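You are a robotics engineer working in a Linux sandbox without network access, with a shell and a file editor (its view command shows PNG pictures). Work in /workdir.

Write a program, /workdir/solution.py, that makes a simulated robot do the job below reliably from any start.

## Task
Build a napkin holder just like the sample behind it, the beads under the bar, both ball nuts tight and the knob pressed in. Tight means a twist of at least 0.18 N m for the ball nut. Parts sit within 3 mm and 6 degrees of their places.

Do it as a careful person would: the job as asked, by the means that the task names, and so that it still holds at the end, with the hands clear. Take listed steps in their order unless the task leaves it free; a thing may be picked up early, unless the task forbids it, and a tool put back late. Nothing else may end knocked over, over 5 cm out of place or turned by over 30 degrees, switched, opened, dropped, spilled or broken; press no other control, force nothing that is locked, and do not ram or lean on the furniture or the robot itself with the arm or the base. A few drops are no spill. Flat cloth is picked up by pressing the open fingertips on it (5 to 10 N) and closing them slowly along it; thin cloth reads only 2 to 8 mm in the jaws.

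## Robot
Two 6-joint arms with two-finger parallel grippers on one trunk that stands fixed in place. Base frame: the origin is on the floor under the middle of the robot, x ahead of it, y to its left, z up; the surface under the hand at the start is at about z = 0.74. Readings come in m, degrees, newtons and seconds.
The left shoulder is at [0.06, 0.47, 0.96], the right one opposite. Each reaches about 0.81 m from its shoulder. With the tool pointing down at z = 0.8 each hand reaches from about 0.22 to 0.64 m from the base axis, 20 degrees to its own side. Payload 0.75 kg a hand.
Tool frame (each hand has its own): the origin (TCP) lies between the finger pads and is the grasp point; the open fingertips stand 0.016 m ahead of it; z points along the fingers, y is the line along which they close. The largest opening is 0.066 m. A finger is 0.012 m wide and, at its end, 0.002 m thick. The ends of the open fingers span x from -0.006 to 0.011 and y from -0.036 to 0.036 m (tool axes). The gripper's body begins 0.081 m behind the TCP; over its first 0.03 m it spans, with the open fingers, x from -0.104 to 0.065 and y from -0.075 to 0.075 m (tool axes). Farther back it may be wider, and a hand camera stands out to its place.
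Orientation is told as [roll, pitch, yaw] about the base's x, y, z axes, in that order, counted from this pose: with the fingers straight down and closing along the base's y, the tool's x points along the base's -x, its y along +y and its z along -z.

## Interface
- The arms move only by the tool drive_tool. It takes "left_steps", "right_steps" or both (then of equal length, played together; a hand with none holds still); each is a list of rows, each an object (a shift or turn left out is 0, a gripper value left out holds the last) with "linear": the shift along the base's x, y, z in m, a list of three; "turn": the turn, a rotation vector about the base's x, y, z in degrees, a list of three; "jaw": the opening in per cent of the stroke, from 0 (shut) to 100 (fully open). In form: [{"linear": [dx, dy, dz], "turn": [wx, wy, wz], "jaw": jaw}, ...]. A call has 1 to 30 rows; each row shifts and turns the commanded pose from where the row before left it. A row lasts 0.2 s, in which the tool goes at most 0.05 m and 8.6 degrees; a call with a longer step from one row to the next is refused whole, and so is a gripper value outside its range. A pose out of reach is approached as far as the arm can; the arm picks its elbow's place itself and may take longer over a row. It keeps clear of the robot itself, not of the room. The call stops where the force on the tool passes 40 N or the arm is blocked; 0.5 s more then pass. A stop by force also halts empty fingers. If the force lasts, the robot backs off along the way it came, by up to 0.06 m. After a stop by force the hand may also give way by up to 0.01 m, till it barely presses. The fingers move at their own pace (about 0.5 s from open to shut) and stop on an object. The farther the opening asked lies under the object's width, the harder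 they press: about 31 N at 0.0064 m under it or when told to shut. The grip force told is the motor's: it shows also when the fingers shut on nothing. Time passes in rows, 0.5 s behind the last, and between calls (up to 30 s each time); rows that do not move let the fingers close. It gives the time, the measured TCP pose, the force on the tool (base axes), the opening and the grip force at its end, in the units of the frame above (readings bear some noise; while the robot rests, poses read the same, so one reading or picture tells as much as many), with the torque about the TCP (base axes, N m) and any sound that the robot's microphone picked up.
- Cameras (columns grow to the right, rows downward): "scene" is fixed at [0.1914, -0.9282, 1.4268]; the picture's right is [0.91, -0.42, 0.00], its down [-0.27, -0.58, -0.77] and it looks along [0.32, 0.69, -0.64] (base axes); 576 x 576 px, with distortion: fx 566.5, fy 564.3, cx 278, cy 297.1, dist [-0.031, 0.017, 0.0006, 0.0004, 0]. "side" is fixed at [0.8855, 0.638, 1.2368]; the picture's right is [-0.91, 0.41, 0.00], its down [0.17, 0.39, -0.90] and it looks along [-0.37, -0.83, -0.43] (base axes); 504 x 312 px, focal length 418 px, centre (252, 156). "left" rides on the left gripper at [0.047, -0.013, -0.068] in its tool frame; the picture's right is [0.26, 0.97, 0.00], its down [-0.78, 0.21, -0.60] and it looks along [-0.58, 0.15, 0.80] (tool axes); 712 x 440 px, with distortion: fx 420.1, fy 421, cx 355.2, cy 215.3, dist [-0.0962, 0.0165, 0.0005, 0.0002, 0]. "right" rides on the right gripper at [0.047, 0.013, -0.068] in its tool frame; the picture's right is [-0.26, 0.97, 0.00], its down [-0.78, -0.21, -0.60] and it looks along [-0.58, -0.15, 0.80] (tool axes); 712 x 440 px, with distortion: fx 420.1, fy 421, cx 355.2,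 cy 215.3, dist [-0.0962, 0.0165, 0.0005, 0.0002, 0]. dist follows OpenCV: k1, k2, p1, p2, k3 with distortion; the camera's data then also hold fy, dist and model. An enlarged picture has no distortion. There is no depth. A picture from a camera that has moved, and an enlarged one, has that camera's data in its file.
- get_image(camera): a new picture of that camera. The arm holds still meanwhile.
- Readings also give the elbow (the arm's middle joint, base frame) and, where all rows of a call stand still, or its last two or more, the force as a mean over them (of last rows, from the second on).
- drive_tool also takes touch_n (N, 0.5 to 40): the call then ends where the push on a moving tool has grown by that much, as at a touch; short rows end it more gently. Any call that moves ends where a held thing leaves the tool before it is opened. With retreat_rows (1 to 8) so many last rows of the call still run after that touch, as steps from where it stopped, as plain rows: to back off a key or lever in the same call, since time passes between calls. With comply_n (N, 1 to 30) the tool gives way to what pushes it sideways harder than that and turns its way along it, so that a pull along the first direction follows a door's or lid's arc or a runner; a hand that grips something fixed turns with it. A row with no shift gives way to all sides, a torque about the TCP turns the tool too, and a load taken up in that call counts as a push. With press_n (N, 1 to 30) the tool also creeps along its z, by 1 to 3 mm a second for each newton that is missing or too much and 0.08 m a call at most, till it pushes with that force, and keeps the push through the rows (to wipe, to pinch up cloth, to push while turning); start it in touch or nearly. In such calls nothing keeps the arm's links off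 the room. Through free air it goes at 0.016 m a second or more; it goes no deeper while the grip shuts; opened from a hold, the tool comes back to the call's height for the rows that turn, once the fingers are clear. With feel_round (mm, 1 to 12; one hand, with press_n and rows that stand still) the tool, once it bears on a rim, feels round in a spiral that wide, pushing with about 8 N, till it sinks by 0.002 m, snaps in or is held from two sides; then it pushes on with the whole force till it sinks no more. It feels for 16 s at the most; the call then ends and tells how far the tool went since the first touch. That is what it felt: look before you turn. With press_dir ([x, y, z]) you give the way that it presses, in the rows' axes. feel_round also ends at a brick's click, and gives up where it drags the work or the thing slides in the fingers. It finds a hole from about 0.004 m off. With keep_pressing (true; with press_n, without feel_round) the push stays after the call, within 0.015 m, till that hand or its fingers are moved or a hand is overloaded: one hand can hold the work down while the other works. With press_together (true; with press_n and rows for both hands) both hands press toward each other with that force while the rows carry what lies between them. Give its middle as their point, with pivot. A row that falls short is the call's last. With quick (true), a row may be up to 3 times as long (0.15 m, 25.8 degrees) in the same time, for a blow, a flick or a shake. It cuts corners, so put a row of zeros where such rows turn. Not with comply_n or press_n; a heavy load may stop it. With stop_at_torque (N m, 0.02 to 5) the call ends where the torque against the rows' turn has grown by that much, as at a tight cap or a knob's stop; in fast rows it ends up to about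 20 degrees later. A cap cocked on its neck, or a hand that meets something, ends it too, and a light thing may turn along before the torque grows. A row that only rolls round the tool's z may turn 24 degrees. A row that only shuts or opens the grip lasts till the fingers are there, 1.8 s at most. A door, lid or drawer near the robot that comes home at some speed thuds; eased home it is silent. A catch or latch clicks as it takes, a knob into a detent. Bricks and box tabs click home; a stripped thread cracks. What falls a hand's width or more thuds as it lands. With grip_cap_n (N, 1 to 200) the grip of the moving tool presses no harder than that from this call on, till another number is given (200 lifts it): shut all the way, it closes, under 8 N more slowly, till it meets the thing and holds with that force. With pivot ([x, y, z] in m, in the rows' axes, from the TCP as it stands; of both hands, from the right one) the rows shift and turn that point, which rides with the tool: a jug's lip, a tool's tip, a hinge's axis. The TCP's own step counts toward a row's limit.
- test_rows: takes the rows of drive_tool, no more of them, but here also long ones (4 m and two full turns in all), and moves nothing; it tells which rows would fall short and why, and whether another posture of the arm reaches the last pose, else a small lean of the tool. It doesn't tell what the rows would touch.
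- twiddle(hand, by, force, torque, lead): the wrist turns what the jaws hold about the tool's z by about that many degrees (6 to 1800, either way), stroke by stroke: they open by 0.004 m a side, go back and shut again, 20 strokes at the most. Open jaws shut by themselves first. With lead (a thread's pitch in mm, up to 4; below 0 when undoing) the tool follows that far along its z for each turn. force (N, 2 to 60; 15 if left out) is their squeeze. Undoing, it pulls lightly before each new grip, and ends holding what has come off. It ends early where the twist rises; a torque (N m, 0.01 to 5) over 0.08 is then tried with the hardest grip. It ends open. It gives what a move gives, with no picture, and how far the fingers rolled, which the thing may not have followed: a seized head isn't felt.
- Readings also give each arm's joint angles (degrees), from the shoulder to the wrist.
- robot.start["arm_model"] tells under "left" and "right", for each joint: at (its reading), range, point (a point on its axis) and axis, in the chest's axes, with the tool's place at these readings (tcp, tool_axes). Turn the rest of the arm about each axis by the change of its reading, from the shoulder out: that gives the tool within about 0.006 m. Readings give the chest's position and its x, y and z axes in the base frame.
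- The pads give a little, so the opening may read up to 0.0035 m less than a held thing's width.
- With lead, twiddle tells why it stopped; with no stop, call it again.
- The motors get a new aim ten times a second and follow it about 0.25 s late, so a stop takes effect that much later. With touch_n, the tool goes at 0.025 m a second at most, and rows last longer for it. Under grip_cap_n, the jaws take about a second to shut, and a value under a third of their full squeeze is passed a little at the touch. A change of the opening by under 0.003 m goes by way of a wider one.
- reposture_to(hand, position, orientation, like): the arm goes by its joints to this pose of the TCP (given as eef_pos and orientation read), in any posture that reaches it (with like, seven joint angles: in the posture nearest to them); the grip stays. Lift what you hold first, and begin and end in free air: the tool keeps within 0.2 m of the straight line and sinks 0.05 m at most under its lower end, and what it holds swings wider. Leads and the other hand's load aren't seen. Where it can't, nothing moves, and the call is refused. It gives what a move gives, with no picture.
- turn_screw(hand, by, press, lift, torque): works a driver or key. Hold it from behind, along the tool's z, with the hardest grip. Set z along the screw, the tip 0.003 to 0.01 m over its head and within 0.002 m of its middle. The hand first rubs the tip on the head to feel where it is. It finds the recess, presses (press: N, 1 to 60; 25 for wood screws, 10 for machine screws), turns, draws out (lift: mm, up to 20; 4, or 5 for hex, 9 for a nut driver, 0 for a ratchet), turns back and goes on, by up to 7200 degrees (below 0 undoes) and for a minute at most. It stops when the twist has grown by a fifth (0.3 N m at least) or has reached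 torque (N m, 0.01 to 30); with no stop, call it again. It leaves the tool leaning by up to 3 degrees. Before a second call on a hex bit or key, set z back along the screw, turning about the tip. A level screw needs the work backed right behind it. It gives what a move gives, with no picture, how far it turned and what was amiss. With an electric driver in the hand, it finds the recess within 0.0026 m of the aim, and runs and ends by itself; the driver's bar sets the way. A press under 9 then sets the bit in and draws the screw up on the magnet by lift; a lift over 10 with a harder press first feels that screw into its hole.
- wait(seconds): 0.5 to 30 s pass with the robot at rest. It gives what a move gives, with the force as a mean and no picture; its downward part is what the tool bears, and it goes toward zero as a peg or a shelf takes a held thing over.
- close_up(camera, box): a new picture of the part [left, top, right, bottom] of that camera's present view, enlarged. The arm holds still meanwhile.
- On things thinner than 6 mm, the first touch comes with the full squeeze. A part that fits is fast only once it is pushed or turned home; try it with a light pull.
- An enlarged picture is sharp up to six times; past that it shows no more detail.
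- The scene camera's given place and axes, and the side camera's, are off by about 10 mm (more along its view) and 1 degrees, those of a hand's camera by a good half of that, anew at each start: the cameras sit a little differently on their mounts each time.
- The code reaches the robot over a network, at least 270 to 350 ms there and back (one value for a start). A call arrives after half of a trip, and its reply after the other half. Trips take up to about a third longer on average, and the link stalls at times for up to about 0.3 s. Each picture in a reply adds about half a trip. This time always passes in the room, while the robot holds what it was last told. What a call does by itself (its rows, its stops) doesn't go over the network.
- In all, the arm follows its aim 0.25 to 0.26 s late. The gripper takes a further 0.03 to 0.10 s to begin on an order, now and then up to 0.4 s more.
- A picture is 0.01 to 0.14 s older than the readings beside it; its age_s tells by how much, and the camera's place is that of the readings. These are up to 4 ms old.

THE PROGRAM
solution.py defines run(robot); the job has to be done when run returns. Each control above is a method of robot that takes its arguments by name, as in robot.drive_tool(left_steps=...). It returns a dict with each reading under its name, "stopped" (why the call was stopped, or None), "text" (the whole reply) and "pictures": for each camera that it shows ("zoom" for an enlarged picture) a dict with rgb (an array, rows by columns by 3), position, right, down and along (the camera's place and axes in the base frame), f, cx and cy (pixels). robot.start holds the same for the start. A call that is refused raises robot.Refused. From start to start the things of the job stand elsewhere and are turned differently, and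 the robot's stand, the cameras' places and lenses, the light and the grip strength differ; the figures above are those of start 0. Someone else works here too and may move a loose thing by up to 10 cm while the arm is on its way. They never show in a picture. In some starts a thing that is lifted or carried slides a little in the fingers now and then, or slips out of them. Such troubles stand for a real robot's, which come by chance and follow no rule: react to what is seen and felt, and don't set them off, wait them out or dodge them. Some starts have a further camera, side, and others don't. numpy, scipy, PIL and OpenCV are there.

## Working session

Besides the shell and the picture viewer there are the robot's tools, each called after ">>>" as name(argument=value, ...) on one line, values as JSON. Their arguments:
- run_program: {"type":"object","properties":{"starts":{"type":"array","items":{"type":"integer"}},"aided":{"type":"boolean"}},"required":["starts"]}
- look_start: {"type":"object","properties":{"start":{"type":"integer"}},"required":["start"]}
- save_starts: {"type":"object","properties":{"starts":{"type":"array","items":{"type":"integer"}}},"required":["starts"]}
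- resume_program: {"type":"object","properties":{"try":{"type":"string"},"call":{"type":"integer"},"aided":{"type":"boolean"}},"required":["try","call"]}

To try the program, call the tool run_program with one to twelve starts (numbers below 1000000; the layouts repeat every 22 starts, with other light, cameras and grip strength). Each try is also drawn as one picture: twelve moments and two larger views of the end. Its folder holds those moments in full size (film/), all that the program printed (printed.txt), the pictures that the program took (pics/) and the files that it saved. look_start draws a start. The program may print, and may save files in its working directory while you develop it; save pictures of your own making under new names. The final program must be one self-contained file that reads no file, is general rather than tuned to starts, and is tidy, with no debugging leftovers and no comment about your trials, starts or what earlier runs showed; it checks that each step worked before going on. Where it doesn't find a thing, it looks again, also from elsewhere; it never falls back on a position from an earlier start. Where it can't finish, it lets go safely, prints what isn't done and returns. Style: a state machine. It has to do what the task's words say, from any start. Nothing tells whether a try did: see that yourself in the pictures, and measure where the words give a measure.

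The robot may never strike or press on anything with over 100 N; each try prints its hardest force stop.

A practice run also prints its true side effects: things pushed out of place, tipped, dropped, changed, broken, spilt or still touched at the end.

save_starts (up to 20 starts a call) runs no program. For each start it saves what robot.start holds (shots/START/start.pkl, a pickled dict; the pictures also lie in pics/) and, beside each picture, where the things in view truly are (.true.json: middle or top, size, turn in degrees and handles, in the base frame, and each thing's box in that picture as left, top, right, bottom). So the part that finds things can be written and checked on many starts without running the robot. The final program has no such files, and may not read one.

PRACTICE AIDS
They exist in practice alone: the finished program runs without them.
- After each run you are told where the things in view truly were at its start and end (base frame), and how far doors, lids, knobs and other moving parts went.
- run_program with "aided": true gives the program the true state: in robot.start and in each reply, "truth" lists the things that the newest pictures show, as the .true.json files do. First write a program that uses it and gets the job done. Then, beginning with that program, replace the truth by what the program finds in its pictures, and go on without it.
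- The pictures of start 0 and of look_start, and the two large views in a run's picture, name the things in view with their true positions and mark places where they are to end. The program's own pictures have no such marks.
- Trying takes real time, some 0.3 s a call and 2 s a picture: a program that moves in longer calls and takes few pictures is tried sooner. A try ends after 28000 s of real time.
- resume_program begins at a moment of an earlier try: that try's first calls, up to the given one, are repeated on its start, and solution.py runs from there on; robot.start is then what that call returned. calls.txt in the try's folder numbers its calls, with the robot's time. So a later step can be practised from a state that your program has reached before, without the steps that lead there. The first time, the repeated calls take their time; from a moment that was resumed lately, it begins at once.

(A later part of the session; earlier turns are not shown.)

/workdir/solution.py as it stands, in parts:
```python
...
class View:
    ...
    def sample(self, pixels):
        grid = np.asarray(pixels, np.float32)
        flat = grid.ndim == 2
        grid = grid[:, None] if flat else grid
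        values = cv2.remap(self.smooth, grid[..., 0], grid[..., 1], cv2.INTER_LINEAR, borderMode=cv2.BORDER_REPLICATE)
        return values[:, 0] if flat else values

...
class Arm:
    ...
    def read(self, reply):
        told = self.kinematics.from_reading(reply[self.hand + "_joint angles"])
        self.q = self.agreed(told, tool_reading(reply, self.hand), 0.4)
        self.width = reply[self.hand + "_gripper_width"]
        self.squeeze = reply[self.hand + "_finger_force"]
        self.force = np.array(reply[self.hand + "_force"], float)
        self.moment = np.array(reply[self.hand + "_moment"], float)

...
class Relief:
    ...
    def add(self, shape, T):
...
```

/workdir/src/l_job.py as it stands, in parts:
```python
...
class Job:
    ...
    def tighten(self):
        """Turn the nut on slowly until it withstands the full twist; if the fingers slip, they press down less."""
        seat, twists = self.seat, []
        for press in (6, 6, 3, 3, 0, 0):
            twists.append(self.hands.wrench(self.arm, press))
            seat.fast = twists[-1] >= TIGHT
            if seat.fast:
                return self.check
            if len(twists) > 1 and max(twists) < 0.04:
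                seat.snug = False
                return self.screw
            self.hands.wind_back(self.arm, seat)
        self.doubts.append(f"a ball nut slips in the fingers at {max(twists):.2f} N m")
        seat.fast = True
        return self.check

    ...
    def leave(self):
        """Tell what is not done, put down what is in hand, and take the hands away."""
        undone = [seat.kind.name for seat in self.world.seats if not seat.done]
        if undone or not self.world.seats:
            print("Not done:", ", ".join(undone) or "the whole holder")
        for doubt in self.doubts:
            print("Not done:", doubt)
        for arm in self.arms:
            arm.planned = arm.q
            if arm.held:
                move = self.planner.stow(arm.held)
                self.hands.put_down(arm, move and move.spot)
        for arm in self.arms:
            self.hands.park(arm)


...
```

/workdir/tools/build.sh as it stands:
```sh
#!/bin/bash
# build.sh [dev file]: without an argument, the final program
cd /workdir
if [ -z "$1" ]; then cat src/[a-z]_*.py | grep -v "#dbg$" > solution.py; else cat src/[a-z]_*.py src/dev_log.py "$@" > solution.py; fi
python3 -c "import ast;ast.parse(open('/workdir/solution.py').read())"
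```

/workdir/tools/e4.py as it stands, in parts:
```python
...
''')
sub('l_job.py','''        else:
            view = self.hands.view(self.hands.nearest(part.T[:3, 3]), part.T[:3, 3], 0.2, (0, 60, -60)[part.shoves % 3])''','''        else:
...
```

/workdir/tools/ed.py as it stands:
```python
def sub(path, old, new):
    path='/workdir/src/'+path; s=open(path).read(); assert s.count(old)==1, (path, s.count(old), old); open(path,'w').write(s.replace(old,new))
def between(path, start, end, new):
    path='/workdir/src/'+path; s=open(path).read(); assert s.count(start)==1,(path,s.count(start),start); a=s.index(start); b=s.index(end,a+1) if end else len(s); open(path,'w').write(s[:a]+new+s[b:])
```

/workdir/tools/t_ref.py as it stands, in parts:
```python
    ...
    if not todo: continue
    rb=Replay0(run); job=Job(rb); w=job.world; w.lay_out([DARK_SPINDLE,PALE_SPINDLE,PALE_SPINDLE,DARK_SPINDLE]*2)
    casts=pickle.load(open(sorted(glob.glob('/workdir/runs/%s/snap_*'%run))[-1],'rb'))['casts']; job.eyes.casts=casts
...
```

```bash
cd /workdir/tools; sed -i 's/; w.lay_out(\[DARK_SPINDLE,PALE_SPINDLE,PALE_SPINDLE,DARK_SPINDLE\]\*2)//' t_ref.py
(timeout 500 python3 t_ref.py $(ls ../runs | grep "^030_start") > /tmp/c1.txt 2>&1 &  timeout 500 python3 t_ref.py $(ls ../runs | grep "^029_start") > /tmp/c2.txt 2>&1; wait); cat /tmp/c1.txt /tmp/c2.txt | wc -l;  cat /tmp/c1.txt /tmp/c2.txt | cut -c1-140 | head -120
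```

```text
46
030 6605 84 collar old 0.03 ['0.65', '0.72'] new ['0.46', '0.72'] True 
030 6605 786 collar old 0.79 ['0.85', '0.78'] new ['0.78', '0.40'] True 
030 6607 730 knob old 0.54 ['0.84', '0.52'] new ['0.52', '0.48', '0.85'] True CHANGED 23 mm 177 deg
030 6607 755 knob old 0.63 ['0.97', '0.62'] new ['0.62', '0.27', '0.81'] True CHANGED 24 mm 174 deg
030 6607 778 knob old 0.53 ['0.86', '0.49'] new ['0.49', '0.37', '0.88'] True CHANGED 23 mm 176 deg
030 6607 818 knob old 0.41 ['0.62', '0.55'] new ['0.57', '0.57', '0.41'] True 
030 6607 820 knob old 0.47 ['0.65', '0.60'] new ['0.54', '0.60', '0.37'] True 
030 6607 822 knob old 0.50 ['0.66', '0.55'] new ['0.45', '0.66', '0.55'] True CHANGED 34 mm 84 deg
030 6607 824 knob old 0.36 ['0.68', '0.50'] new ['0.37', '0.50', '0.40'] True 
030 6608 117 rail old 0.71 ['0.28', '0.31'] new ['0.83'] True 
030 6612 138 collar old 0.39 ['0.23', '0.24'] new ['0.42', '0.24'] False 
030 6612 887 name plate old 0.71 ['0.70', '0.70'] new ['0.70', '0.59'] False 
030 6614 684 collar old 0.28 ['0.44', '0.30'] new ['0.30', '0.33'] False 
030 6614 702 collar old 0.51 ['0.33', '0.38'] new ['0.46', '0.38'] True 
030 6614 708 collar old 0.35 ['0.24', '0.32'] new ['0.32', '0.10'] False 
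030 6614 732 collar old 0.74 ['0.68', '0.72'] new ['0.43', '0.72'] True 
030 6614 757 collar old 0.76 ['0.59', '0.67'] new ['0.44', '0.67'] True 
030 6614 769 collar old 0.32 ['0.67', '0.76'] new ['0.52', '0.76'] True 
030 6615 52 collar old 0.73 ['0.71', '0.78'] new ['0.34', '0.78'] True 
030 6615 146 bar old 0.13 ['0.74', '0.78'] new ['0.78', '0.16'] True 
030 6615 1509 rail old 0.11 ['0.77', '0.33'] new ['0.33', '0.34'] False 
030 6615 1814 ball nut old 0.03 ['0.47', '0.28'] new ['0.28'] False 
029 4400 857 rail old 0.35 ['0.61', '0.62'] new ['0.40', '0.62'] True 
029 4400 860 rail old 0.51 ['0.61', '0.53'] new ['0.47', '0.47'] True 
029 4400 881 rail old 0.43 ['0.53', '0.28'] new ['0.46', '0.28'] False 
029 4400 978 rail old 0.37 ['0.64', '0.41'] new ['0.41', '0.41'] False 
029 4402 584 rail old 0.45 ['0.55', '0.56'] new ['0.36', '0.56'] True 
029 4402 586 rail old 0.44 ['0.64', '0.34'] new ['0.34', '0.48'] False 
029 4404 492 collar old 0.73 ['0.72', '0.73'] new ['0.30', '0.73'] True 
029 4408 148 knob old 0.07 ['0.82', '0.56'] new ['0.10', '0.68', '0.56'] False CHANGED 21 mm 0 deg
029 4408 162 knob old 0.62 ['0.70', '0.64'] new ['0.38', '0.55', '0.64'] True 
029 4408 188 knob old 0.14 ['0.63', '0.62'] new ['0.62', '0.14'] True 
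029 4408 191 knob old 0.22 ['0.84', '0.76'] new ['0.48', '0.38', '0.76'] True 
029 4408 641 rail old 0.03 ['0.97', '0.79'] new ['0.79', '0.40'] True 
029 4408 753 collar old 0.01 ['0.56', '0.34'] new ['0.37', '0.34'] False 
029 4417 70 collar old 0.07 ['0.49', '0.46'] new ['0.18', '0.47'] False 
029 4417 86 collar old 0.76 ['0.82', '0.69'] new ['0.34', '0.48'] True 
029 4417 96 collar old 0.02 ['0.47', '0.49'] new ['0.17', '0.92'] True CHANGED 21 mm 90 deg
029 4417 126 collar old 0.03 ['0.51', '0.28'] new ['0.32', '0.46'] False 
029 4417 142 collar old 0.78 ['0.75', '0.79'] new ['0.32', '0.79'] True 
029 4417 154 collar old 0.04 ['0.71', '0.68'] new ['0.32', '0.52'] True CHANGED 7 mm 0 deg
029 4417 156 collar old 0.67 ['0.72', '0.55'] new ['0.42', '0.55'] True 
029 4417 163 collar old 0.04 ['0.52', '0.49'] new ['0.47', '0.44'] False 
029 4417 179 collar old 0.75 ['0.61', '0.34'] new ['0.38', '0.33'] True 
029 4417 193 collar old 0.04 ['0.55', '0.55'] new ['0.53', '0.57'] True 
029 4417 649 collar old 0.72 ['0.66', '0.66'] new ['0.49', '0.66'] True 
```

```bash
cd /workdir; cat src/a_geometry.py src/c_shapes.py
```

```text
import contextlib
import copy
import functools
import itertools
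import math

import cv2
import numpy as np
from scipy.linalg import block_diag
from scipy.optimize import linprog
from scipy.spatial import ConvexHull, cKDTree
from scipy.spatial.transform import Rotation

cv2.setNumThreads(1)

# ---------------------------------------------------------------- rigid motions

UP = np.array([0.0, 0.0, 1.0])
TOOL_DOWN = np.diag([-1.0, 1.0, -1.0])
DEG = math.pi / 180
MM = 0.001
SAME = np.eye(4)


def vec(*values):
    return np.array(values, float)


def norm(v):
    return float(np.linalg.norm(v))


def unit(v):
    return np.asarray(v, float) / (np.linalg.norm(v, axis=-1, keepdims=True) + 1e-12)


def wrap(angle, period=2 * math.pi):
    return (angle + period / 2) % period - period / 2


def rot(rotvec):
    return cv2.Rodrigues(np.asarray(rotvec, float))[0]


def rotvec(R):
    return Rotation.from_matrix(R).as_rotvec()


def rot_x(a):
    c, s = math.cos(a), math.sin(a)
    return np.array([[1, 0, 0], [0, c, -s], [0, s, c]])


def rot_y(a):
    c, s = math.cos(a), math.sin(a)
    return np.array([[c, 0, s], [0, 1, 0], [-s, 0, c]])


def rot_z(a):
    c, s = math.cos(a), math.sin(a)
    return np.array([[c, -s, 0], [s, c, 0], [0, 0, 1]])


def pose(p=(0, 0, 0), R=None):
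    T = np.eye(4)
    T[:3, 3] = p
    if R is not None:
        T[:3, :3] = R
    return T


def inv(T):
    return pose(-T[:3, :3].T @ T[:3, 3], T[:3, :3].T)


def apply(T, points):
    return np.asarray(points, float) @ T[:3, :3].T + T[:3, 3]


def shifted(T, shift):
    moved = T.copy()
    moved[..., :3, 3] += shift
    return moved


def nudged(T, step):
    """T shifted by step[:3] and turned about its own origin by step[3:], both in the outer axes."""
    return pose(T[:3, 3] + step[:3], rot(step[3:]) @ T[:3, :3])


def difference(A, B):
    """The step that nudges B into A."""
    return np.r_[A[:3, 3] - B[:3, 3], rotvec(A[:3, :3] @ B[:3, :3].T)]


def yaw_of(T):
    return math.atan2(T[1, 0], T[0, 0])


def heading(a):
    return vec(math.cos(a), math.sin(a), 0)


def turn_between(a, b):
    """The least rotation that takes direction a to direction b."""
    axis = np.cross(a, b)
    return rot(unit(axis) * math.atan2(norm(axis), float(np.dot(a, b))))


def tool_axes(yaw, tilt=0.0, lean=0.0):
    """Fingers down; the camera looks toward yaw, the fingertips are tilted that way and leant to its left."""
    return rot_z(yaw) @ rot_y(-tilt) @ rot_x(lean) @ TOOL_DOWN


# ---------------------------------------------------------------- arm kinematics


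class Kinematics:
    """Waist, shoulder, elbow and a spherical wrist; angles in radians, counted alike for both arms."""

    def __init__(self, model, chest):
        points = np.array(model["point"], float)
        at = np.array(model["at"], float) * DEG
        self.shoulder = np.round(points[1] + chest, 3)
        upper = points[3] - points[1]
        self.upper = norm(upper)
        self.crank = math.atan2(norm(upper[:2]), upper[2]) - at[1]
        self.fore = norm(points[5] - points[3])
        self.hand = norm(np.array(model["tcp"]) - points[5])
        side = math.copysign(1, model["axis"][0][2])
        self.signs = vec(side, 1, 1, side, 1, side)
        limits = np.array(model["range"], float)[[0, 1, 3, 4, 5, 6]] * DEG
        self.low, self.high = limits[:, 0], limits[:, 1]

    def from_reading(self, angles):
        return np.array(angles, float)[[0, 1, 3, 4, 5, 6]] * DEG * self.signs

    def chain(self, q):
        """The tool's pose, and a point on each joint's axis with that axis."""
        waist = rot_z(q[0])
        elbow = self.shoulder + waist @ rot_y(q[1] + self.crank) @ UP * self.upper
        fore = waist @ rot_y(q[1] + q[2])
        wrist = elbow + fore[:, 2] * self.fore
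        rolled = fore @ rot_z(q[3])
        R = rolled @ rot_y(q[4]) @ rot_z(q[5])
        points = np.array([self.shoulder, self.shoulder, elbow, wrist, wrist, wrist])
        axes = np.array([UP, waist[:, 1], waist[:, 1], fore[:, 2], rolled[:, 1], R[:, 2]])
        return pose(wrist + R[:, 2] * self.hand, R), points, axes

    def forward(self, q):
        return self.chain(q)[0]

    def jacobian(self, q):
        T, points, axes = self.chain(q)
        return np.vstack([np.cross(axes, T[:3, 3] - points).T, axes.T])

    def inverse(self, T):
        """Joint angles with the elbow up and the wrist bent down, for a pose or a stack of them; nan beyond the arm's length."""
        d = T[..., :3, 3] - T[..., :3, 2] * self.hand - self.shoulder
        span = np.linalg.norm(d, axis=-1)
        span = np.where((span > 0.05) & (span < self.upper + self.fore), span, np.nan)
        at_shoulder = np.arccos((self.upper ** 2 + span ** 2 - self.fore ** 2) / (2 * self.upper * span))
        at_elbow = np.arccos((self.upper ** 2 + self.fore ** 2 - span ** 2) / (2 * self.upper * self.fore))
        q0 = np.arctan2(d[..., 1], d[..., 0])
        q1 = np.arctan2(np.hypot(d[..., 0], d[..., 1]), d[..., 2]) - at_shoulder - self.crank
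        q2 = math.pi - at_elbow + self.crank
        c0, s0, c, s = (f(a)[..., None] for a in (q0, q1 + q2) for f in (np.cos, np.sin))
        outward, y = c0 * T[..., 0, :3] + s0 * T[..., 1, :3], c0 * T[..., 1, :3] - s0 * T[..., 0, :3]
        x, z = c * outward - s * T[..., 2, :3], s * outward + c * T[..., 2, :3]
        return np.stack([q0, q1, q2, np.arctan2(y[..., 2], x[..., 2]), np.arccos(np.clip(z[..., 2], -1, 1)),
                         np.arctan2(z[..., 1], -z[..., 0])], -1)


# ---------------------------------------------------------------- the kit, in mm

TABLE_Z = 0.740
TRAY_Z = TABLE_Z + 16 * MM
BASE_Z = TABLE_Z + 20 * MM
ROD_X, ROD_TOP = 80 * MM, 91.5 * MM
HOLES_Y = vec(-60, -31, 31, 60) * MM
SLOT_Y = -70 * MM
PLINTH_Z = TABLE_Z + 40 * MM


def mm(*values):
    return np.array(values, float) * MM


def slot_shape():
    shape = Shape().box(mm(-40, -7.4, 0), mm(40, 7.4, 11.8), bottom=False)
    for k in (-1, 1):
        shape.line(mm(-35.5, 3.5 * k, 11.8), mm(35.5, 3.5 * k, 11.8), UP, UP, darker=vec(0, -k, 0))
        shape.line(mm(35.5 * k, -3.5, 11.8), mm(35.5 * k, 3.5, 11.8), UP, UP, darker=vec(-k, 0, 0))
    return shape


def base_shape():
    shape = block_shape(98, 78, 20)
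    for x in (-ROD_X, ROD_X):
        for y in HOLES_Y:
            shape.circle(vec(x, y, 0), 4 * MM, hole=True)
        shape.round(mm((2.75, 2), (2.75, 90.5), (1.8, 91.5)), (x, 0, 0), 0.002).post(2.9 * MM, 0, ROD_TOP, (x, 0, 0))
        shape.circle(vec(x, 0, ROD_TOP), 1.8 * MM, n=10)
    return shape


def block_shape(half_x, half_y, height):
    return Shape().box(mm(-half_x, -half_y, -height), mm(half_x, half_y, 0), bottom=False, step=0.004)


def peg_shape():
    return Shape().post(2.5 * MM, 0, 10 * MM)


def spindle_shape():
    half = [(6.45, 13.3), (6.15, 15.3), (5, 19.4), (6.15, 23.4), (6.5, 25.4), (6.5, 30)]
    tenon = [(4, 30), (4, 39), (2.5, 40.5)]
    shape = Shape().round(mm(*[(r, -z) for r, z in half[::-1]], *half))
    shape.round(mm(*tenon)).round(mm(*[(r, -z) for r, z in tenon[::-1]]))
    for k in (-1, 1):
        shape.circle(mm(0, 0, 30 * k), 6.5 * MM, k).circle(mm(0, 0, 40.5 * k), 2.5 * MM, k, n=10)
        shape.post(6.5 * MM, 24.5 * MM * k, 30 * MM * k)
    return shape.post(6.5 * MM, -15 * MM, 15 * MM).post(5.3 * MM, -25 * MM, 25 * MM).post(4 * MM, -40 * MM, 40 * MM)


def collar_shape():
    shape = Shape().round(mm((7.3, -4), (8, -3.3), (8, 3.3), (7.3, 4)), step=0.0007)
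    for k in (-1, 1):
        shape.circle(mm(0, 0, 4 * k), 3.5 * MM, k, hole=True)
        shape.rim(4 * k * MM, 7.3 * MM, UP * k, vec(1, 0, k)).rim(3.3 * k * MM, 8 * MM, vec(1, 0, k), vec(1, 0, 0))
        shape.post(7.3 * MM, 4 * k * MM, 3.3 * k * MM, top_radius=8 * MM)
    return shape.post(8 * MM, -3.3 * MM, 3.3 * MM)


def bead_shape():
    shape = Shape().ball(mm(0, 0, 0), 9.22 * MM, -6 * MM, 6 * MM)
    for k in (-1, 1):
        shape.circle(mm(0, 0, 6 * k), 3.4 * MM, k, hole=True).rim(6 * k * MM, 7 * MM, UP * k, vec(1, 0, 0.8 * k))
        shape.post(7 * MM, 6 * k * MM, 0, top_radius=9.2 * MM)
    return shape


def strip_shape(half_length, half_width, holes):
    shape = Shape().box(mm(-half_length, -half_width, -6), mm(half_length, half_width, 6))
    for x, radius in holes:
        for k in (-1, 1):
            shape.circle(mm(x, 0, 6 * k), radius * MM, k, hole=True)
    return shape


def rail_shape():
    return strip_shape(75, 11, [(0, 3.6), (-31, 4.2), (31, 4.2), (-60, 4.2), (60, 4.2)])


def bar_shape():
    return strip_shape(94, 12, [(0, 3.6), (-80, 3.8), (80, 3.8)])


def plate_shape():
    return Shape().box(mm(-35, -3, -14), mm(35, 3, 14))


def nut_shape():
    shape = Shape().ball(mm(0, 0, 0), 12.5 * MM, -10.3 * MM).round(mm((7, -12.5), (7, -10.4)), step=0.0005)
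    shape.circle(mm(0, 0, -12.5), 7 * MM, -1, n=28).circle(mm(0, 0, -12.5), 3.2 * MM, -1, hole=True)
    for k in (-1, 1):
        shape.post(12.5 * MM, 0, 7 * MM * k, top_radius=10.4 * MM).post(10.4 * MM, 7 * MM * k, 12 * MM * k, top_radius=4.5 * MM)
    return shape


def knob_shape():
    crown = [(7.9 + 3 * math.cos(a), 20 + 3 * math.sin(a)) for a in np.linspace(0, 1.4, 36)]
    shape = Shape().round(mm((2.8, -8), (3.8, -7), (3.8, 0))).round(mm((8, 0), (8, 3), (5, 6), (5, 10), (10.9, 13), *crown))
    outward = vec(1, 0, 0)
    shape.rim(0, 8 * MM, -UP, outward).rim(13 * MM, 10.9 * MM, vec(1, 0, -2), outward)
    shape.rim(-7 * MM, 3.8 * MM, vec(1, 0, -1), outward).ball(mm(0, 0, 20), 10.9 * MM, 19 * MM, 21.6 * MM)
    return shape.post(10.9 * MM, 13 * MM, 21.5 * MM).post(8 * MM, 0, 3 * MM).post(4.5 * MM, -8 * MM, 13 * MM)


def finger_edges(width):
    """The outline of the two fingers that their own camera sees, in the tool's axes."""
    shape = Shape()
    for k in (-1, 1):
        def at(x, y, z):
            return vec(x * MM, k * (width / 2 + y * MM), z * MM)
        inward, front = vec(0, -k, 0), vec(1, 0, 0)
        near, far = at(8.1, 0.07, 16), at(-1.9, 0.07, 16)
        shape.line(near, far, inward, inward, 0.0005, -UP).line(far, at(-15.8, 3.9, -24), inward, inward, 0.0007, front)
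        shape.line(at(8.1, 1.6, 16), at(16.25, 18.9, -24), front, front, 0.0007, inward)
        shape.line(near, at(16.06, 3.9, -24), inward, inward, 0.001)
    return shape


def finger_solids(width):
    tip = mm((8.1, 0, 16), (-1.9, 0, 16), (8.1, 1.6, 16), (-1.9, 1.6, 16),
             (17.5, 4.4, -30), (-18, 4.4, -30), (17.5, 21.5, -30), (-18, 21.5, -30))
    root = mm((17.5, 4.4, -30), (-18, 4.4, -30), (17.5, 24, -28), (-18, 24, -28), (24, 12, -34),
              (26, 12, -60), (26, 36, -60), (24, 33, -34), (-24, 5, -60), (-24, 36, -60))
    return [(corners + vec(0, width / 2, 0)) * vec(1, k, 1) for k in (-1, 1) for corners in (tip, root)]
```

```bash
cd /workdir; cat src/b_vision.py
```

```text
# ---------------------------------------------------------------- shapes


def box_corners(low, high):
    return np.array([[x, y, z] for x in (low[0], high[0]) for y in (low[1], high[1]) for z in (low[2], high[2])], float)


class Shape:
    """What a camera can see of a rigid thing: sharp edges, round surfaces, and convex solids that hide what lies behind."""

    def __init__(self):
        self.edges = np.zeros((0, 4, 3))      # point, tangent, and the normals of the two faces that meet there
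        self.darker = np.zeros((0, 3))        # the side on which an edge is known to be the darker
        self.rounds = []                      # (axis position, rows of radius, height, radial and axial normal)
        self.balls = []                       # (centre, radius, lowest z, highest z)
        self.solids = []                      # corner points of convex pieces
        self._planes = self._radius = None

    def _add(self, points, tangents, first, second, darker=0.0):
        rows = np.stack([np.broadcast_to(a, points.shape) for a in (points, tangents, first, second)], 1)
        self.edges = np.concatenate([self.edges, rows])
        self.darker = np.concatenate([self.darker, np.broadcast_to(darker, points.shape)])
        return self

    def line(self, a, b, first, second, step=0.002, darker=0.0):
        a, b = np.asarray(a, float), np.asarray(b, float)
        n = max(2, int(norm(b - a) / step))
        return self._add(a + np.outer((np.arange(n) + 0.5) / n, b - a), unit(b - a), first, second, darker)

    def circle(self, centre, radius, facing=1, hole=False, dark=True, n=20):
        a = np.arange(n) * 2 * math.pi / n
        out = np.c_[np.cos(a), np.sin(a), np.zeros(n)]
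        return self._add(centre + out * radius, np.cross(UP, out), UP * facing, UP * facing if hole else out,
                         -out if hole and dark else 0.0)

    def rim(self, z, radius, first, second, n=40):
        """A circle about z where two faces meet; their normals are given as at the circle's point on the x axis."""
        a = np.arange(n) * 2 * math.pi / n
        out = np.c_[np.cos(a), np.sin(a), np.zeros(n)]
        return self._add(out * radius + UP * z, np.cross(UP, out), *(unit(out * f[0] + UP * f[2]) for f in (first, second)))

    def box(self, low, high, bottom=True, step=0.002, solid=True):
        ends = np.array([low, high], float)
        axes = np.eye(3)
        for k in range(3):
            i, j = (k + 1) % 3, (k + 2) % 3
            for si in (0, 1):
                for sj in (0, 1):
                    a, b = ends.copy()
                    a[i] = b[i] = ends[si, i]
                    a[j] = b[j] = ends[sj, j]
                    if bottom or k == 2 or a[2] > ends[0, 2]:
                        self.line(a, b, axes[i] * (2 * si - 1), axes[j] * (2 * sj - 1), step)
        if solid:
            self.solids.append(box_corners(low, high))
        return self

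    def round(self, profile, at=(0, 0, 0), step=0.001):
        """A surface turned about z through the profile's (radius, height) points, from the bottom up."""
        profile = np.array(profile, float)
        for a, b in zip(profile, profile[1:]):
            n = max(1, int(norm(b - a) / step))
            outward = unit(vec(b[1] - a[1], a[0] - b[0]))
            rows = np.c_[a + np.outer((np.arange(n) + 0.5) / n, b - a), np.tile(outward, (n, 1))]
            if self.rounds and np.array_equal(self.rounds[-1][0], at):
                rows = np.vstack([self.rounds.pop()[1], rows])
            self.rounds.append((np.array(at, float), rows))
        return self

    def ball(self, centre, radius, low=-1.0, high=1.0):
        self.balls.append((np.array(centre, float), radius, low, high))
        return self

    def post(self, radius, low, high, at=(0, 0, 0), top_radius=None):
        """A round solid about z."""
        a = np.arange(10) * math.pi / 5
        ring = np.c_[np.cos(a), np.sin(a), np.zeros(10)]
        self.solids.append(np.vstack([ring * radius + UP * low, ring * (top_radius or radius) + UP * high]) + at)
        return self

    def radius(self):
        if self._radius is None:
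            self._radius = np.linalg.norm(np.vstack(self.solids or [np.zeros(3)]), axis=1).max()
        return self._radius

    def planes(self):
        if self._planes is None:
            self._planes = [np.unique(np.round(ConvexHull(s).equations, 6), axis=0) for s in self.solids]
        return self._planes

    def outline(self, eye):
        """Points on the contours seen from eye, the normals across them, and whether the darker side is known."""
        P, tangent, first, second = self.edges.transpose(1, 0, 2)
        look = unit(eye - P)
        front = np.maximum((first * look).sum(1), (second * look).sum(1)) > 0.08
        across = unit(np.cross(tangent, look))
        across *= np.where((across * (first + second)).sum(1) < 0, -1, 1)[:, None]
        points, normals, signs = [P[front]], [across[front]], [-np.sign((across * self.darker).sum(1))[front]]
        for at, rows in self.rounds:
            e = eye - at
            r, z, nr, nz = rows.T
            c = (nr * r + nz * (z - e[2])) / (nr * norm(e[:2]) + 1e-9)
            seen = np.abs(c) < 1
            for side in (-1, 1):
                a = math.atan2(e[1], e[0]) + side * np.arccos(c[seen])
                out = np.c_[np.cos(a), np.sin(a), np.zeros(len(a))]
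                points.append(at + out * r[seen, None] + np.outer(z[seen], UP))
                normals.append(out * nr[seen, None] + np.outer(nz[seen], UP))
        for centre, radius, low, high in self.balls:
            d = eye - centre
            u = unit(np.cross(d, vec(0.31, 0.53, 0.79)))
            a = np.arange(64) * math.pi / 32
            s = radius / norm(d)
            out = (np.outer(np.cos(a), u) + np.outer(np.sin(a), np.cross(unit(d), u))) * math.sqrt(max(0, 1 - s * s)) + unit(d) * s
            on = centre + out * radius
            keep = (on[:, 2] > low) & (on[:, 2] < high)
            points.append(on[keep])
            normals.append(out[keep])
        points, normals = np.vstack(points), np.vstack(normals)
        return points, normals, np.r_[signs[0], np.zeros(len(points) - len(signs[0]))]

    def hides(self, eye, points, margin, clear=0.0015):
        """Which points are out of eye's sight behind the solids, these grown by margin."""
        hidden = np.zeros(len(points), bool)
        rays = points - eye
        length = np.linalg.norm(rays, axis=1)
        for corners, planes in zip(self.solids, self.planes()):
            centre = corners.mean(0) - eye
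            near = np.flatnonzero(centre @ centre - (rays @ centre / length) ** 2
                                  < (np.linalg.norm(corners - eye - centre, axis=1).max() + abs(margin)) ** 2)
            if not len(near):
                continue
            rate = rays[near] @ planes[:, :3].T
            rate[np.abs(rate) < 1e-12] = 1e-12
            t = (margin - planes[:, 3] - planes[:, :3] @ eye) / rate
            enter = np.where(rate < 0, t, -np.inf).max(1)
            leave = np.where(rate > 0, t, np.inf).min(1)
            hidden[near] |= (enter < leave) & (leave > 0) & (enter < 1 - (clear + 2 * max(margin, 0)) / length[near])
        return hidden


# ---------------------------------------------------------------- pictures

TRUST = 0.15    # neighbouring contour points share their errors, so each counts as this much of a measurement


class View:
    """A picture and the pose of the camera that took it."""

    def __init__(self, picture, cast=(0.0, 0.0)):
        self.rgb, self.cast = np.ascontiguousarray(picture["rgb"]), cast
        self.height, self.width = self.rgb.shape[:2]
        self.f = vec(picture["f"], picture.get("fy") or picture["f"])
        self.centre = vec(picture["cx"], picture["cy"])
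        self.dist = np.array(picture["dist"] if picture.get("dist") is not None else np.zeros(5), float)
        u, _, vt = np.linalg.svd(np.c_[picture["right"], picture["down"], picture["along"]])
        self.T = pose(picture["position"], u @ vt)
        self.blind = np.zeros((self.height, self.width), bool)
        self.marks, self._maps, self._hues = [], {}, None

    def smooth(self):
        return cv2.GaussianBlur(self.rgb.astype(np.float32), (0, 0), 0.7)

    def pixels(self, local):
        """Where points given in the camera's axes fall in the picture."""
        xy = local[:, :2] / np.maximum(local[:, 2:], 1e-3)
        if self.dist.any():
            k1, k2, p1, p2, k3 = self.dist
            x, y = xy.T
            r2 = np.minimum(x * x + y * y, 2.0)
            xy = xy * (1 + r2 * (k1 + r2 * (k2 + r2 * k3)))[:, None] + np.c_[
                2 * p1 * x * y + p2 * (r2 + 2 * x * x), p1 * (r2 + 2 * y * y) + 2 * p2 * x * y]
        return xy * self.f + self.centre

    def project(self, points):
        return self.pixels(apply(inv(self.T), np.atleast_2d(points)))

    def rays(self, pixels):
        K = np.array([[self.f[0], 0, self.centre[0]], [0, self.f[1], self.centre[1]], [0, 0, 1]])
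        xy = cv2.undistortPoints(np.asarray(pixels, float).reshape(-1, 1, 2), K, self.dist)[:, 0]
        return unit(np.c_[xy, np.ones(len(xy))]) @ self.T[:3, :3].T

    def on_level(self, pixels, z):
        rays = self.rays(pixels)
        return self.T[:3, 3] + rays * ((z - self.T[2, 3]) / rays[:, 2])[:, None]

    def shows(self, pixels, border=3):
        inside = ((pixels >= border) & (pixels < (self.width - border - 1, self.height - border - 1))).all(1)
        u, v = np.round(pixels[inside]).astype(int).T
        inside[inside] = ~self.blind[v, u]
        return inside

    def sample(self, pixels):
        grid = np.asarray(pixels, np.float32)
        flat = grid.ndim == 2
        grid = grid[:, None] if flat else grid
        values = cv2.remap(self.smooth, grid[..., 0], grid[..., 1], cv2.INTER_LINEAR, borderMode=cv2.BORDER_REPLICATE)
        return values[:, 0] if flat else values

    def edge_maps(self, step):
        """How surely an edge of each of eight directions lies near each place, on a grid of step pixels."""
        if step not in self._maps:
            self._maps[step] = edge_maps(self.smooth, step)
        return self._maps[step]

    def hues(self):
        """For each pixel the logarithms of its brightness over the picture's, of red over green and of green over blue.

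        The camera's colour cast is taken off the last two."""
        if self._hues is None:
            red, green, blue = np.log(self.smooth + 4).transpose(2, 0, 1)
            light = (red + green + blue) / 3
            self._hues = np.dstack([light - np.median(light[::5, ::5][~self.blind[::5, ::5]]),
                                    red - green - float(self.cast[0]), green - blue - float(self.cast[1])])
        return self._hues

    def tinted(self, tint):
        """Which pixels have hues between one of the tint's pairs of lower and upper bounds."""
        if tint not in self._maps:
            self._maps[tint] = np.any([cv2.inRange(self.hues(), *bounds) for bounds in zip(tint[::2], tint[1::2])], 0) & ~self.blind
        return self._maps[tint]

    def covered(self, solids, T):
        """Which pixels these convex solids cover."""
        mask = np.zeros(self.blind.shape, np.uint8)
        for corners in solids:
            local = apply(inv(self.T) @ T, corners)
            if local[:, 2].min() < 0.05:
                local = np.vstack([(local + share * (local[:, None] - local)).reshape(-1, 3) for share in (0, 0.25, 0.5)])
            local = local[local[:, 2] > 0.008]
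            if len(local):
                cv2.fillConvexPoly(mask, cv2.convexHull(np.clip(self.pixels(local), -9999, 9999).round().astype(np.int32)), 1)
        return mask > 0


def contrast(change, level):
    """The strength of a colour change relative to the brightness around it; a change of hue counts the more."""
    relative = change / (level + 14)
    grey = relative.mean(-1)
    return np.sqrt(grey ** 2 + 2.0 * ((relative - grey[..., None]) ** 2).sum(-1)), grey


def edge_maps(image, step):
    level = cv2.blur(image, (7, 7))
    gx, gy = (cv2.Sobel(image, cv2.CV_32F, i, 1 - i, scale=1 / 8) / (level + 14) for i in (1, 0))
    gx, gy = (np.dstack([g.mean(2), 1.4 * (g - g.mean(2, keepdims=True))]) for g in (gx, gy))
    xx, yy, xy = (gx * gx).sum(2), (gy * gy).sum(2), (gx * gy).sum(2)
    strength = np.sqrt(xx + yy)
    strength = np.maximum(strength - cv2.blur(strength, (9, 9)), 0)
    strength = strength ** 2 / (strength ** 2 + 0.02 ** 2)
    direction = np.arctan2(2 * xy, xx - yy)
    maps = []
    for k in range(8):
        layer = strength * np.maximum(np.cos(direction - k * math.pi / 4), 0) ** 2
        layer = cv2.dilate(layer.astype(np.float32), np.ones((step | 1, step | 1), np.uint8))
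        maps.append(cv2.GaussianBlur(layer, (0, 0), 0.5 * step)[::step, ::step])
    return np.array(maps)


class Fit:
    """The result of matching shapes to a picture."""

    def __init__(self, T, information, support, count, cost, pull=np.zeros(6), pixels=()):
        self.T, self.information, self.support, self.count, self.cost = T, information, support, count, cost
        self.pull, self.pixels, self.worth = pull, pixels, 0.0

    def measurement(self):
        """The pose that the picture alone tells, and its covariance."""
        covariance = np.linalg.inv(self.information + np.linalg.inv(spread(0.05, 30)))
        return nudged(self.T, covariance @ self.pull), covariance / TRUST

    @property
    def merit(self):
        return (self.support - 0.35) * self.count - self.cost


def contour(view, members, T, others=(), spacing=4.0, whole=False):
    """The visible contour of members (shape, pose within T): points in T's axes, pixel normals, darker sides, owners."""
    to_camera = inv(view.T) @ T
    eye = inv(to_camera)[:3, 3]
    rows = []
    for owner, (shape, M) in enumerate(members):
        P, N, sign = shape.outline(apply(inv(M), eye))
        rows.append(np.c_[apply(M, P), N @ M[:3, :3].T, sign, np.full(len(P), owner)])
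    rows = np.vstack(rows)
    local = apply(to_camera, rows[:, :3])
    pixels = view.pixels(local)
    keep = (local[:, 2] > 0.02) & (whole or view.shows(pixels))
    rows, local, pixels = rows[keep], local[keep], pixels[keep]
    normals = unit((rows[:, 3:6] @ to_camera[:3, :3].T)[:, :2])
    cell = np.c_[pixels // spacing, np.arctan2(normals[:, 1], normals[:, 0]) // 0.8] @ vec(1e6, 1e2, 1)
    keep = np.sort(np.unique(cell, return_index=True)[1])
    rows, normals = rows[keep], normals[keep]
    hidden = np.zeros(len(rows), bool)
    for shape, M in members:
        hidden |= shape.hides(apply(inv(M), eye), apply(inv(M), rows[:, :3]), -0.0003)
    for shape, M, margin in others:
        back = inv(M) @ T
        hidden |= shape.hides(apply(back, eye), apply(back, rows[:, :3]), margin)
    return rows[~hidden, :3], normals[~hidden], rows[~hidden, 6], rows[~hidden, 7].astype(int)


def edge_candidates(view, pixels, normals, signs, reach):
    """Offsets along each normal at which the picture has an edge, and how much each is to be believed."""
    offsets = np.arange(-reach - 4, reach + 5, dtype=np.float32)
    line = pixels[:, None] + normals[:, None] * offsets[None, :, None]
    along = np.c_[-normals[:, 1], normals[:, 0]][:, None] * 0.9
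    ahead, behind = view.sample(line + along), view.sample(line - along)
    colours = (view.sample(line) + ahead + behind) / 3
    level = cv2.blur(colours, (7, 1))[:, 1:-1]
    strength, grey = contrast((colours[:, 2:] - colours[:, :-2]) / 2, level)
    sideways = contrast((ahead - behind)[:, 1:-1] / 1.8, level)[0]
    left, mid, right = strength[:, 2:-4], strength[:, 3:-3], strength[:, 4:-2]
    sharp = np.maximum(mid - np.minimum(strength[:, :-6], strength[:, 6:]), 0)
    belief = sharp ** 2 / (sharp ** 2 + 0.018 ** 2) * (0.6 + 0.4 * np.tanh(sharp / 0.1))
    belief *= (mid >= left) & (mid > right) & (grey[:, 3:-3] * signs[:, None] >= 0) & (sideways[:, 3:-3] < 0.8 * mid)
    belief *= view.shows(line[:, 4:-4].reshape(-1, 2), 1).reshape(belief.shape)
    return offsets[4:-4] + 0.5 * (left - right) / np.minimum(left - 2 * mid + right, -1e-9) * (belief > 0), belief


def pixel_rates(view, T, points, normals):
    """How far each point moves along its pixel normal as T is nudged."""
    world = apply(T, points)
    local = apply(inv(view.T), world)
    pixels = view.pixels(local)
    rate = np.stack([((view.pixels(local + axis * 1e-5) - pixels) * normals).sum(1) / 1e-5 for axis in np.eye(3)], 1)
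    rate = rate @ view.T[:3, :3].T
    return pixels, np.c_[rate, np.cross(world - T[:3, 3], rate)]


def refine(view, members, T, prior, covariance, others=(), reaches=(9, 5, 3), spacing=4.0):
    """Slide the members' pose from T onto the picture's edges, held by a prior pose with that covariance.

    Blur makes dark things look thin and pale ones fat, so a swelling of the whole outline is fitted along with the pose."""
    precision = block_diag(np.linalg.inv(covariance), 1 / 0.6 ** 2)
    result = Fit(T, np.zeros((6, 6)), 0.0, 0, 0.0)
    for reach in reaches:
        points, normals, signs, _ = contour(view, members, T, others, spacing)
        if len(points) < 6:
            return result
        pixels, J = pixel_rates(view, T, points, normals)
        offsets, belief = edge_candidates(view, pixels, normals, signs, reach)
        J, away, step = np.c_[J, np.ones(len(J))], np.r_[difference(T, prior), 0], np.zeros(7)
        for width in np.geomspace(reach * 0.6, max(0.8, reach * 0.22), 6):
            miss = offsets - (J @ step)[:, None]
            like = belief * np.exp(-0.5 * (miss / width) ** 2)
            total = like.sum(1)
            weight = total / (total + 0.15) / (width ** 2 + 0.5)
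            information = (J * weight[:, None]).T @ J
            pull = J.T @ (weight * (like * miss).sum(1) / (total + 1e-9))
            step += np.linalg.solve(information + precision, pull - precision @ (away + step))
        T = nudged(T, step[:6])
        close = (belief * np.exp(-0.5 * ((offsets - (J @ step)[:, None]) / 1.2) ** 2)).max(1)
        away = np.r_[difference(T, prior), step[6]]
        information -= np.outer(information[6], information[6]) / (information[6, 6] + precision[6, 6])
        result = Fit(T, information[:6, :6], float(np.minimum(close / 0.6, 1).mean()), len(points),
                     0.5 * away @ precision @ away, (precision @ away)[:6], pixels)
    return result


def search(view, members, T, covariance, others=(), most=3, step=3):
    """Poses near T at which the members' contour, shifted, turned and scaled as a whole, lies on the picture's edges."""
    points, normals, _, _ = contour(view, members, T, others, 7.0)
    if len(points) < 6:
        return []
    pick = np.linspace(0, len(points) - 1, min(len(points), 160)).astype(int)
    points, normals = points[pick], normals[pick]
    pixels, Ju = pixel_rates(view, T, points, vec(1, 0))
    Jv = pixel_rates(view, T, points, vec(0, 1))[1]
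    J = np.stack([Ju, Jv], 1)
    mean = J.mean(0)
    root = np.linalg.cholesky(covariance)
    _, spread, modes = np.linalg.svd((J - mean).reshape(-1, 6) @ root / math.sqrt(len(points)), full_matrices=False)
    shift_covariance = mean @ covariance @ mean.T + np.eye(2)
    span = np.minimum(np.ceil(3 * np.sqrt(np.diag(shift_covariance)) / step).astype(int), 40)
    maps = np.pad(view.edge_maps(step), ((0, 0), (90, 90), (90, 90)))
    layer = np.round(np.arctan2(normals[:, 1], normals[:, 0]) / (math.pi / 8)).astype(int) % 8
    windows = np.lib.stride_tricks.sliding_window_view(maps, (2 * span[1] + 1, 2 * span[0] + 1), (1, 2))
    shifts = np.stack(np.meshgrid(np.arange(-span[0], span[0] + 1), np.arange(-span[1], span[1] + 1)), -1) * step
    penalty = 0.004 * np.einsum("...i,ij,...j", shifts, np.linalg.inv(shift_covariance), shifts)
    counts = [min(int(2.2 * s / (1.1 * step) + 0.5), limit) for s, limit in zip(spread, (4, 3, 1))]
    found = []
    for amounts in itertools.product(*(np.linspace(-2.2, 2.2, 2 * n + 1) if n else [0.0] for n in counts)):
        bend = root @ (modes[:3].T @ amounts)
        moved = pixels + (J - mean) @ bend
        u, v = np.clip(np.round(moved / step).astype(int) + 90 - span, 0, np.array(windows.shape[2:0:-1]) - 1).T
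        score = windows[layer, v, u].mean(0) - penalty - 0.004 * np.dot(amounts, amounts)
        best = np.unravel_index(score.argmax(), score.shape)
        found.append((score[best], moved + shifts[best]))
    poses, taken = [], []
    for _, moved in sorted(found, key=lambda item: -item[0]):
        if all(np.abs(moved - other).mean() > 1.5 * step for other in taken):
            taken.append(moved)
            guess = T
            for _ in range(2):
                now = view.project(apply(guess, points))
                A = J.reshape(-1, 6) / 4
                guess = nudged(guess, np.linalg.solve(A.T @ A + np.linalg.inv(covariance), A.T @ (moved - now).ravel() / 4
                                                      - np.linalg.solve(covariance, difference(guess, T))))
            poses.append(guess)
            if len(poses) == most:
                break
    return poses


def locate(view, members, T, covariance, others=(), wide=True):
    """The pose near T that best explains the picture."""
    guesses = [T] + (search(view, members, T, covariance, others) if wide else [])
    fits = [refine(view, members, guess, T, covariance, others, (7, 4), 6.0) for guess in guesses]
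    return refine(view, members, max(fits, key=lambda fit: fit.merit).T, T, covariance, others, (3, 3), 3.0)


def spread(shift, turn, about=None, T=None):
    """A covariance of nudges from their sizes in m and degrees; with about, T turns about that point instead."""
    C = np.diag(np.r_[np.broadcast_to(shift, 3), np.broadcast_to(turn, 3) * DEG] ** 2)
    return C if about is None else carried(C, about, T[:3, 3])


def lever(start, end):
    """Maps a nudge about the point start to the same motion as a nudge about the point end."""
    A = np.eye(6)
    A[:3, 3:] = np.cross(np.eye(3), end - start).T
    return A


def carried(covariance, start, end):
    return lever(start, end) @ covariance @ lever(start, end).T


def overhead(views, low, high, grain):
    """Pictures from one eye, the later over the earlier, redrawn as one that looks straight down between two corners."""
    eye, level = views[0].T[:3, 3], (low[2] + high[2]) / 2
    rows, columns = np.ceil((high - low)[:2] / grain / 8).astype(int)
    x, y = np.meshgrid(*(high[i] - (np.arange(n) * 8 + 3.5) * grain for i, n in enumerate((rows, columns))), indexing="ij")
    rgb, seen = np.zeros((rows * 8, columns * 8, 3), np.uint8), np.zeros((rows * 8, columns * 8), bool)
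    for view in views:
        grid = view.project(np.c_[x.ravel(), y.ravel(), np.full(x.size, level)]).reshape(rows, columns, 2)
        grid = cv2.resize(np.clip(grid, -9999, 9999).astype(np.float32), None, fx=8, fy=8, interpolation=cv2.INTER_LINEAR)
        clear = np.pad(~view.blind[2:-2, 2:-2], 2).astype(np.uint8)
        clear = cv2.remap(clear, grid, None, cv2.INTER_NEAREST) > 0
        if seen.any() and not clear.any():
            continue
        drawn = cv2.remap(view.rgb, grid, None, cv2.INTER_LINEAR, borderMode=cv2.BORDER_REPLICATE)
        both = (clear & seen)[::4, ::4]
        if both.any():
            drawn = cv2.convertScaleAbs(drawn, alpha=float(np.median((rgb[::4, ::4, 1][both] + 0.5) / (drawn[::4, ::4, 1][both] + 0.5))))
        np.copyto(rgb, drawn, where=(clear if seen.any() else ~seen)[..., None])
        seen |= clear
    flat = View({"rgb": rgb, "f": (eye[2] - level) / grain, "cx": (high[1] - eye[1]) / grain, "cy": (high[0] - eye[0]) / grain,
                 "position": eye, "right": (0, -1, 0), "down": (-1, 0, 0), "along": -UP}, views[0].cast)
    flat.blind = ~seen
    return flat


def sweep(view, members, poses, gate, most, step=2, block=128):
    """Slide the members, in each of the poses, over an overhead view; the best places as (score, pixel, index of the pose)."""
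    gate = gate[::step, ::step]
    score, which = np.zeros(gate.shape, np.float32), np.zeros(gate.shape, int)
    border, maps = 130, None
    for top, left in itertools.product(range(0, gate.shape[0], block), range(0, gate.shape[1], block)):
        v, u = np.nonzero(gate[top:top + block, left:left + block])
        if not len(v):
            continue
        if maps is None:
            maps = np.pad((view.edge_maps(step) * 255).astype(np.uint8), ((0, 0), (border, border), (border, border)))
        v0, v1, u0, u1 = top + v.min(), top + v.max() + 1, left + u.min(), left + u.max() + 1
        middle = vec(u0 + u1, v0 + v1) * step / 2
        for index, T in enumerate(poses):
            T = pose(view.on_level(middle, T[2, 3])[0], T[:3, :3])
            points, normals, _, _ = contour(view, members, T, (), 1.5 * step, whole=True)
            pick = np.linspace(0, len(points) - 1, min(len(points), 140)).astype(int)
            cells = np.clip(np.round((view.project(apply(T, points[pick])) - middle) / step), -border, border).astype(int) + border
            layers = np.round(np.arctan2(normals[pick, 1], normals[pick, 0]) / (math.pi / 8)).astype(int) % 8
            total = np.zeros((v1 - v0, u1 - u0), np.uint16)
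            for layer, (du, dv) in zip(layers, cells):
                total += maps[layer, v0 + dv:v1 + dv, u0 + du:u1 + du]
            total = total / (255.0 * len(pick))
            better = total > score[v0:v1, u0:u1]
            score[v0:v1, u0:u1][better], which[v0:v1, u0:u1][better] = total[better], index
    score *= gate
    found = []
    while len(found) < most and score.max() > 0.15:
        v, u = np.unravel_index(score.argmax(), score.shape)
        found.append((float(score[v, u]), vec(u, v) * step, which[v, u]))
        cv2.circle(score, (int(u), int(v)), 5, 0, -1)
    return found
```

```bash
cd /workdir/tools; cat > /tmp/e.py <<'E'
from ed import *
sub('a_geometry.py','''import contextlib
''','''"""Builds a napkin holder like the sample.

The state machine is the class Job, at the end of the file. It finds the fixtures and the parts by matching their shapes
to the pictures, and learns the errors of the arms and the cameras from the same matches. Then it fills the holder's seats
stage by stage: beads, bar, spindles, name plate, rails, collars, ball nuts and knob. Each part is seen to be in its place
before the next is taken; after any trouble the job gets its bearings again and goes on from what it then sees.
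"""
import contextlib
''')
sub('l_job.py','''            if seat.fast:
                return self.check
            if len(twists) > 1''','''            if seat.fast:
                print(f"a ball nut has withstood {twists[-1]:.3f} N m")
                return self.check
            if len(twists) > 1''')
sub('l_job.py','''        for doubt in self.doubts:
            print("Not done:", doubt)
''','''        elif not self.doubts:
            print("The holder is built.")
        for doubt in self.doubts:
            print("Not done:", doubt)
''')
E
PYTHONPATH=. python3 /tmp/e.py; cd ..; tools/build.sh; python3 - <<'E'
import ast,re,collections
s=open('/workdir/solution.py').read(); t=ast.parse(s)
words=collections.Counter(re.findall(r'[A-Za-z_]\w*',s))
names=set()
for n in ast.walk(t):
    if isinstance(n,(ast.FunctionDef,ast.ClassDef)): names.add(n.name)
    if isinstance(n,ast.Name) and isinstance(n.ctx,ast.Store): names.add(n.id)
    if isinstance(n,ast.Attribute) and isinstance(n.ctx,ast.Store): names.add(n.attr)
    if isinstance(n,ast.alias): names.add(n.asname or n.name)
print([n for n in names if words[n]<2])
# unused locals
for f in ast.walk(t):
    if isinstance(f,ast.FunctionDef):
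        st={n.id for n in ast.walk(f) if isinstance(n,ast.Name) and isinstance(n.ctx,ast.Store)}|{a.arg for a in f.args.args}
        ld={n.id for n in ast.walk(f) if isinstance(n,ast.Name) and isinstance(n.ctx,ast.Load)}
        u=st-ld-{'_','self'}
        if u: print(f.name,u)
stores={n.attr for n in ast.walk(t) if isinstance(n,ast.Attribute) and isinstance(n.ctx,ast.Store)}
loads={n.attr for n in ast.walk(t) if isinstance(n,ast.Attribute) and isinstance(n.ctx,ast.Load)}
print('attrs never read',stores-loads)
import builtins
defined=names|set(dir(builtins))|{a.arg for n in ast.walk(t) if isinstance(n,(ast.FunctionDef,ast.Lambda)) for a in n.args.args+n.args.kwonlyargs+[x for x in (n.args.vararg,n.args.kwarg) if x]}|{'trouble'}
print('undefined',{n.id for n in ast.walk(t) if isinstance(n,ast.Name)}-defined)
print(max(len(l) for l in s.split('\n')), sum(len(l)>132 for l in s.split('\n')), len(s.split('\n')))
E
grep -n "kinematics.low\|kinematics.high\|self.low\b\|solid=\|dark=" solution.py | head
```

```text
['__getitem__', 'wrap', 'squeeze']
attrs never read {'squeeze'}
undefined set()
140 9 3074
140:        self.low, self.high = limits[:, 0], limits[:, 1]
210:    def circle(self, centre, radius, facing=1, hole=False, dark=True, n=20):
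222:    def box(self, low, high, bottom=True, step=0.002, solid=True):
1168:        self.low, self.high = corners.min(0), corners.max(0)
1169:        self.length, self.depth = float((self.high - self.low).max()), -self.low[2]
1171:        steps = [np.linspace(a, b, math.ceil((b - a) / 0.014) + 1) for a, b in zip(self.low, self.high)]
```

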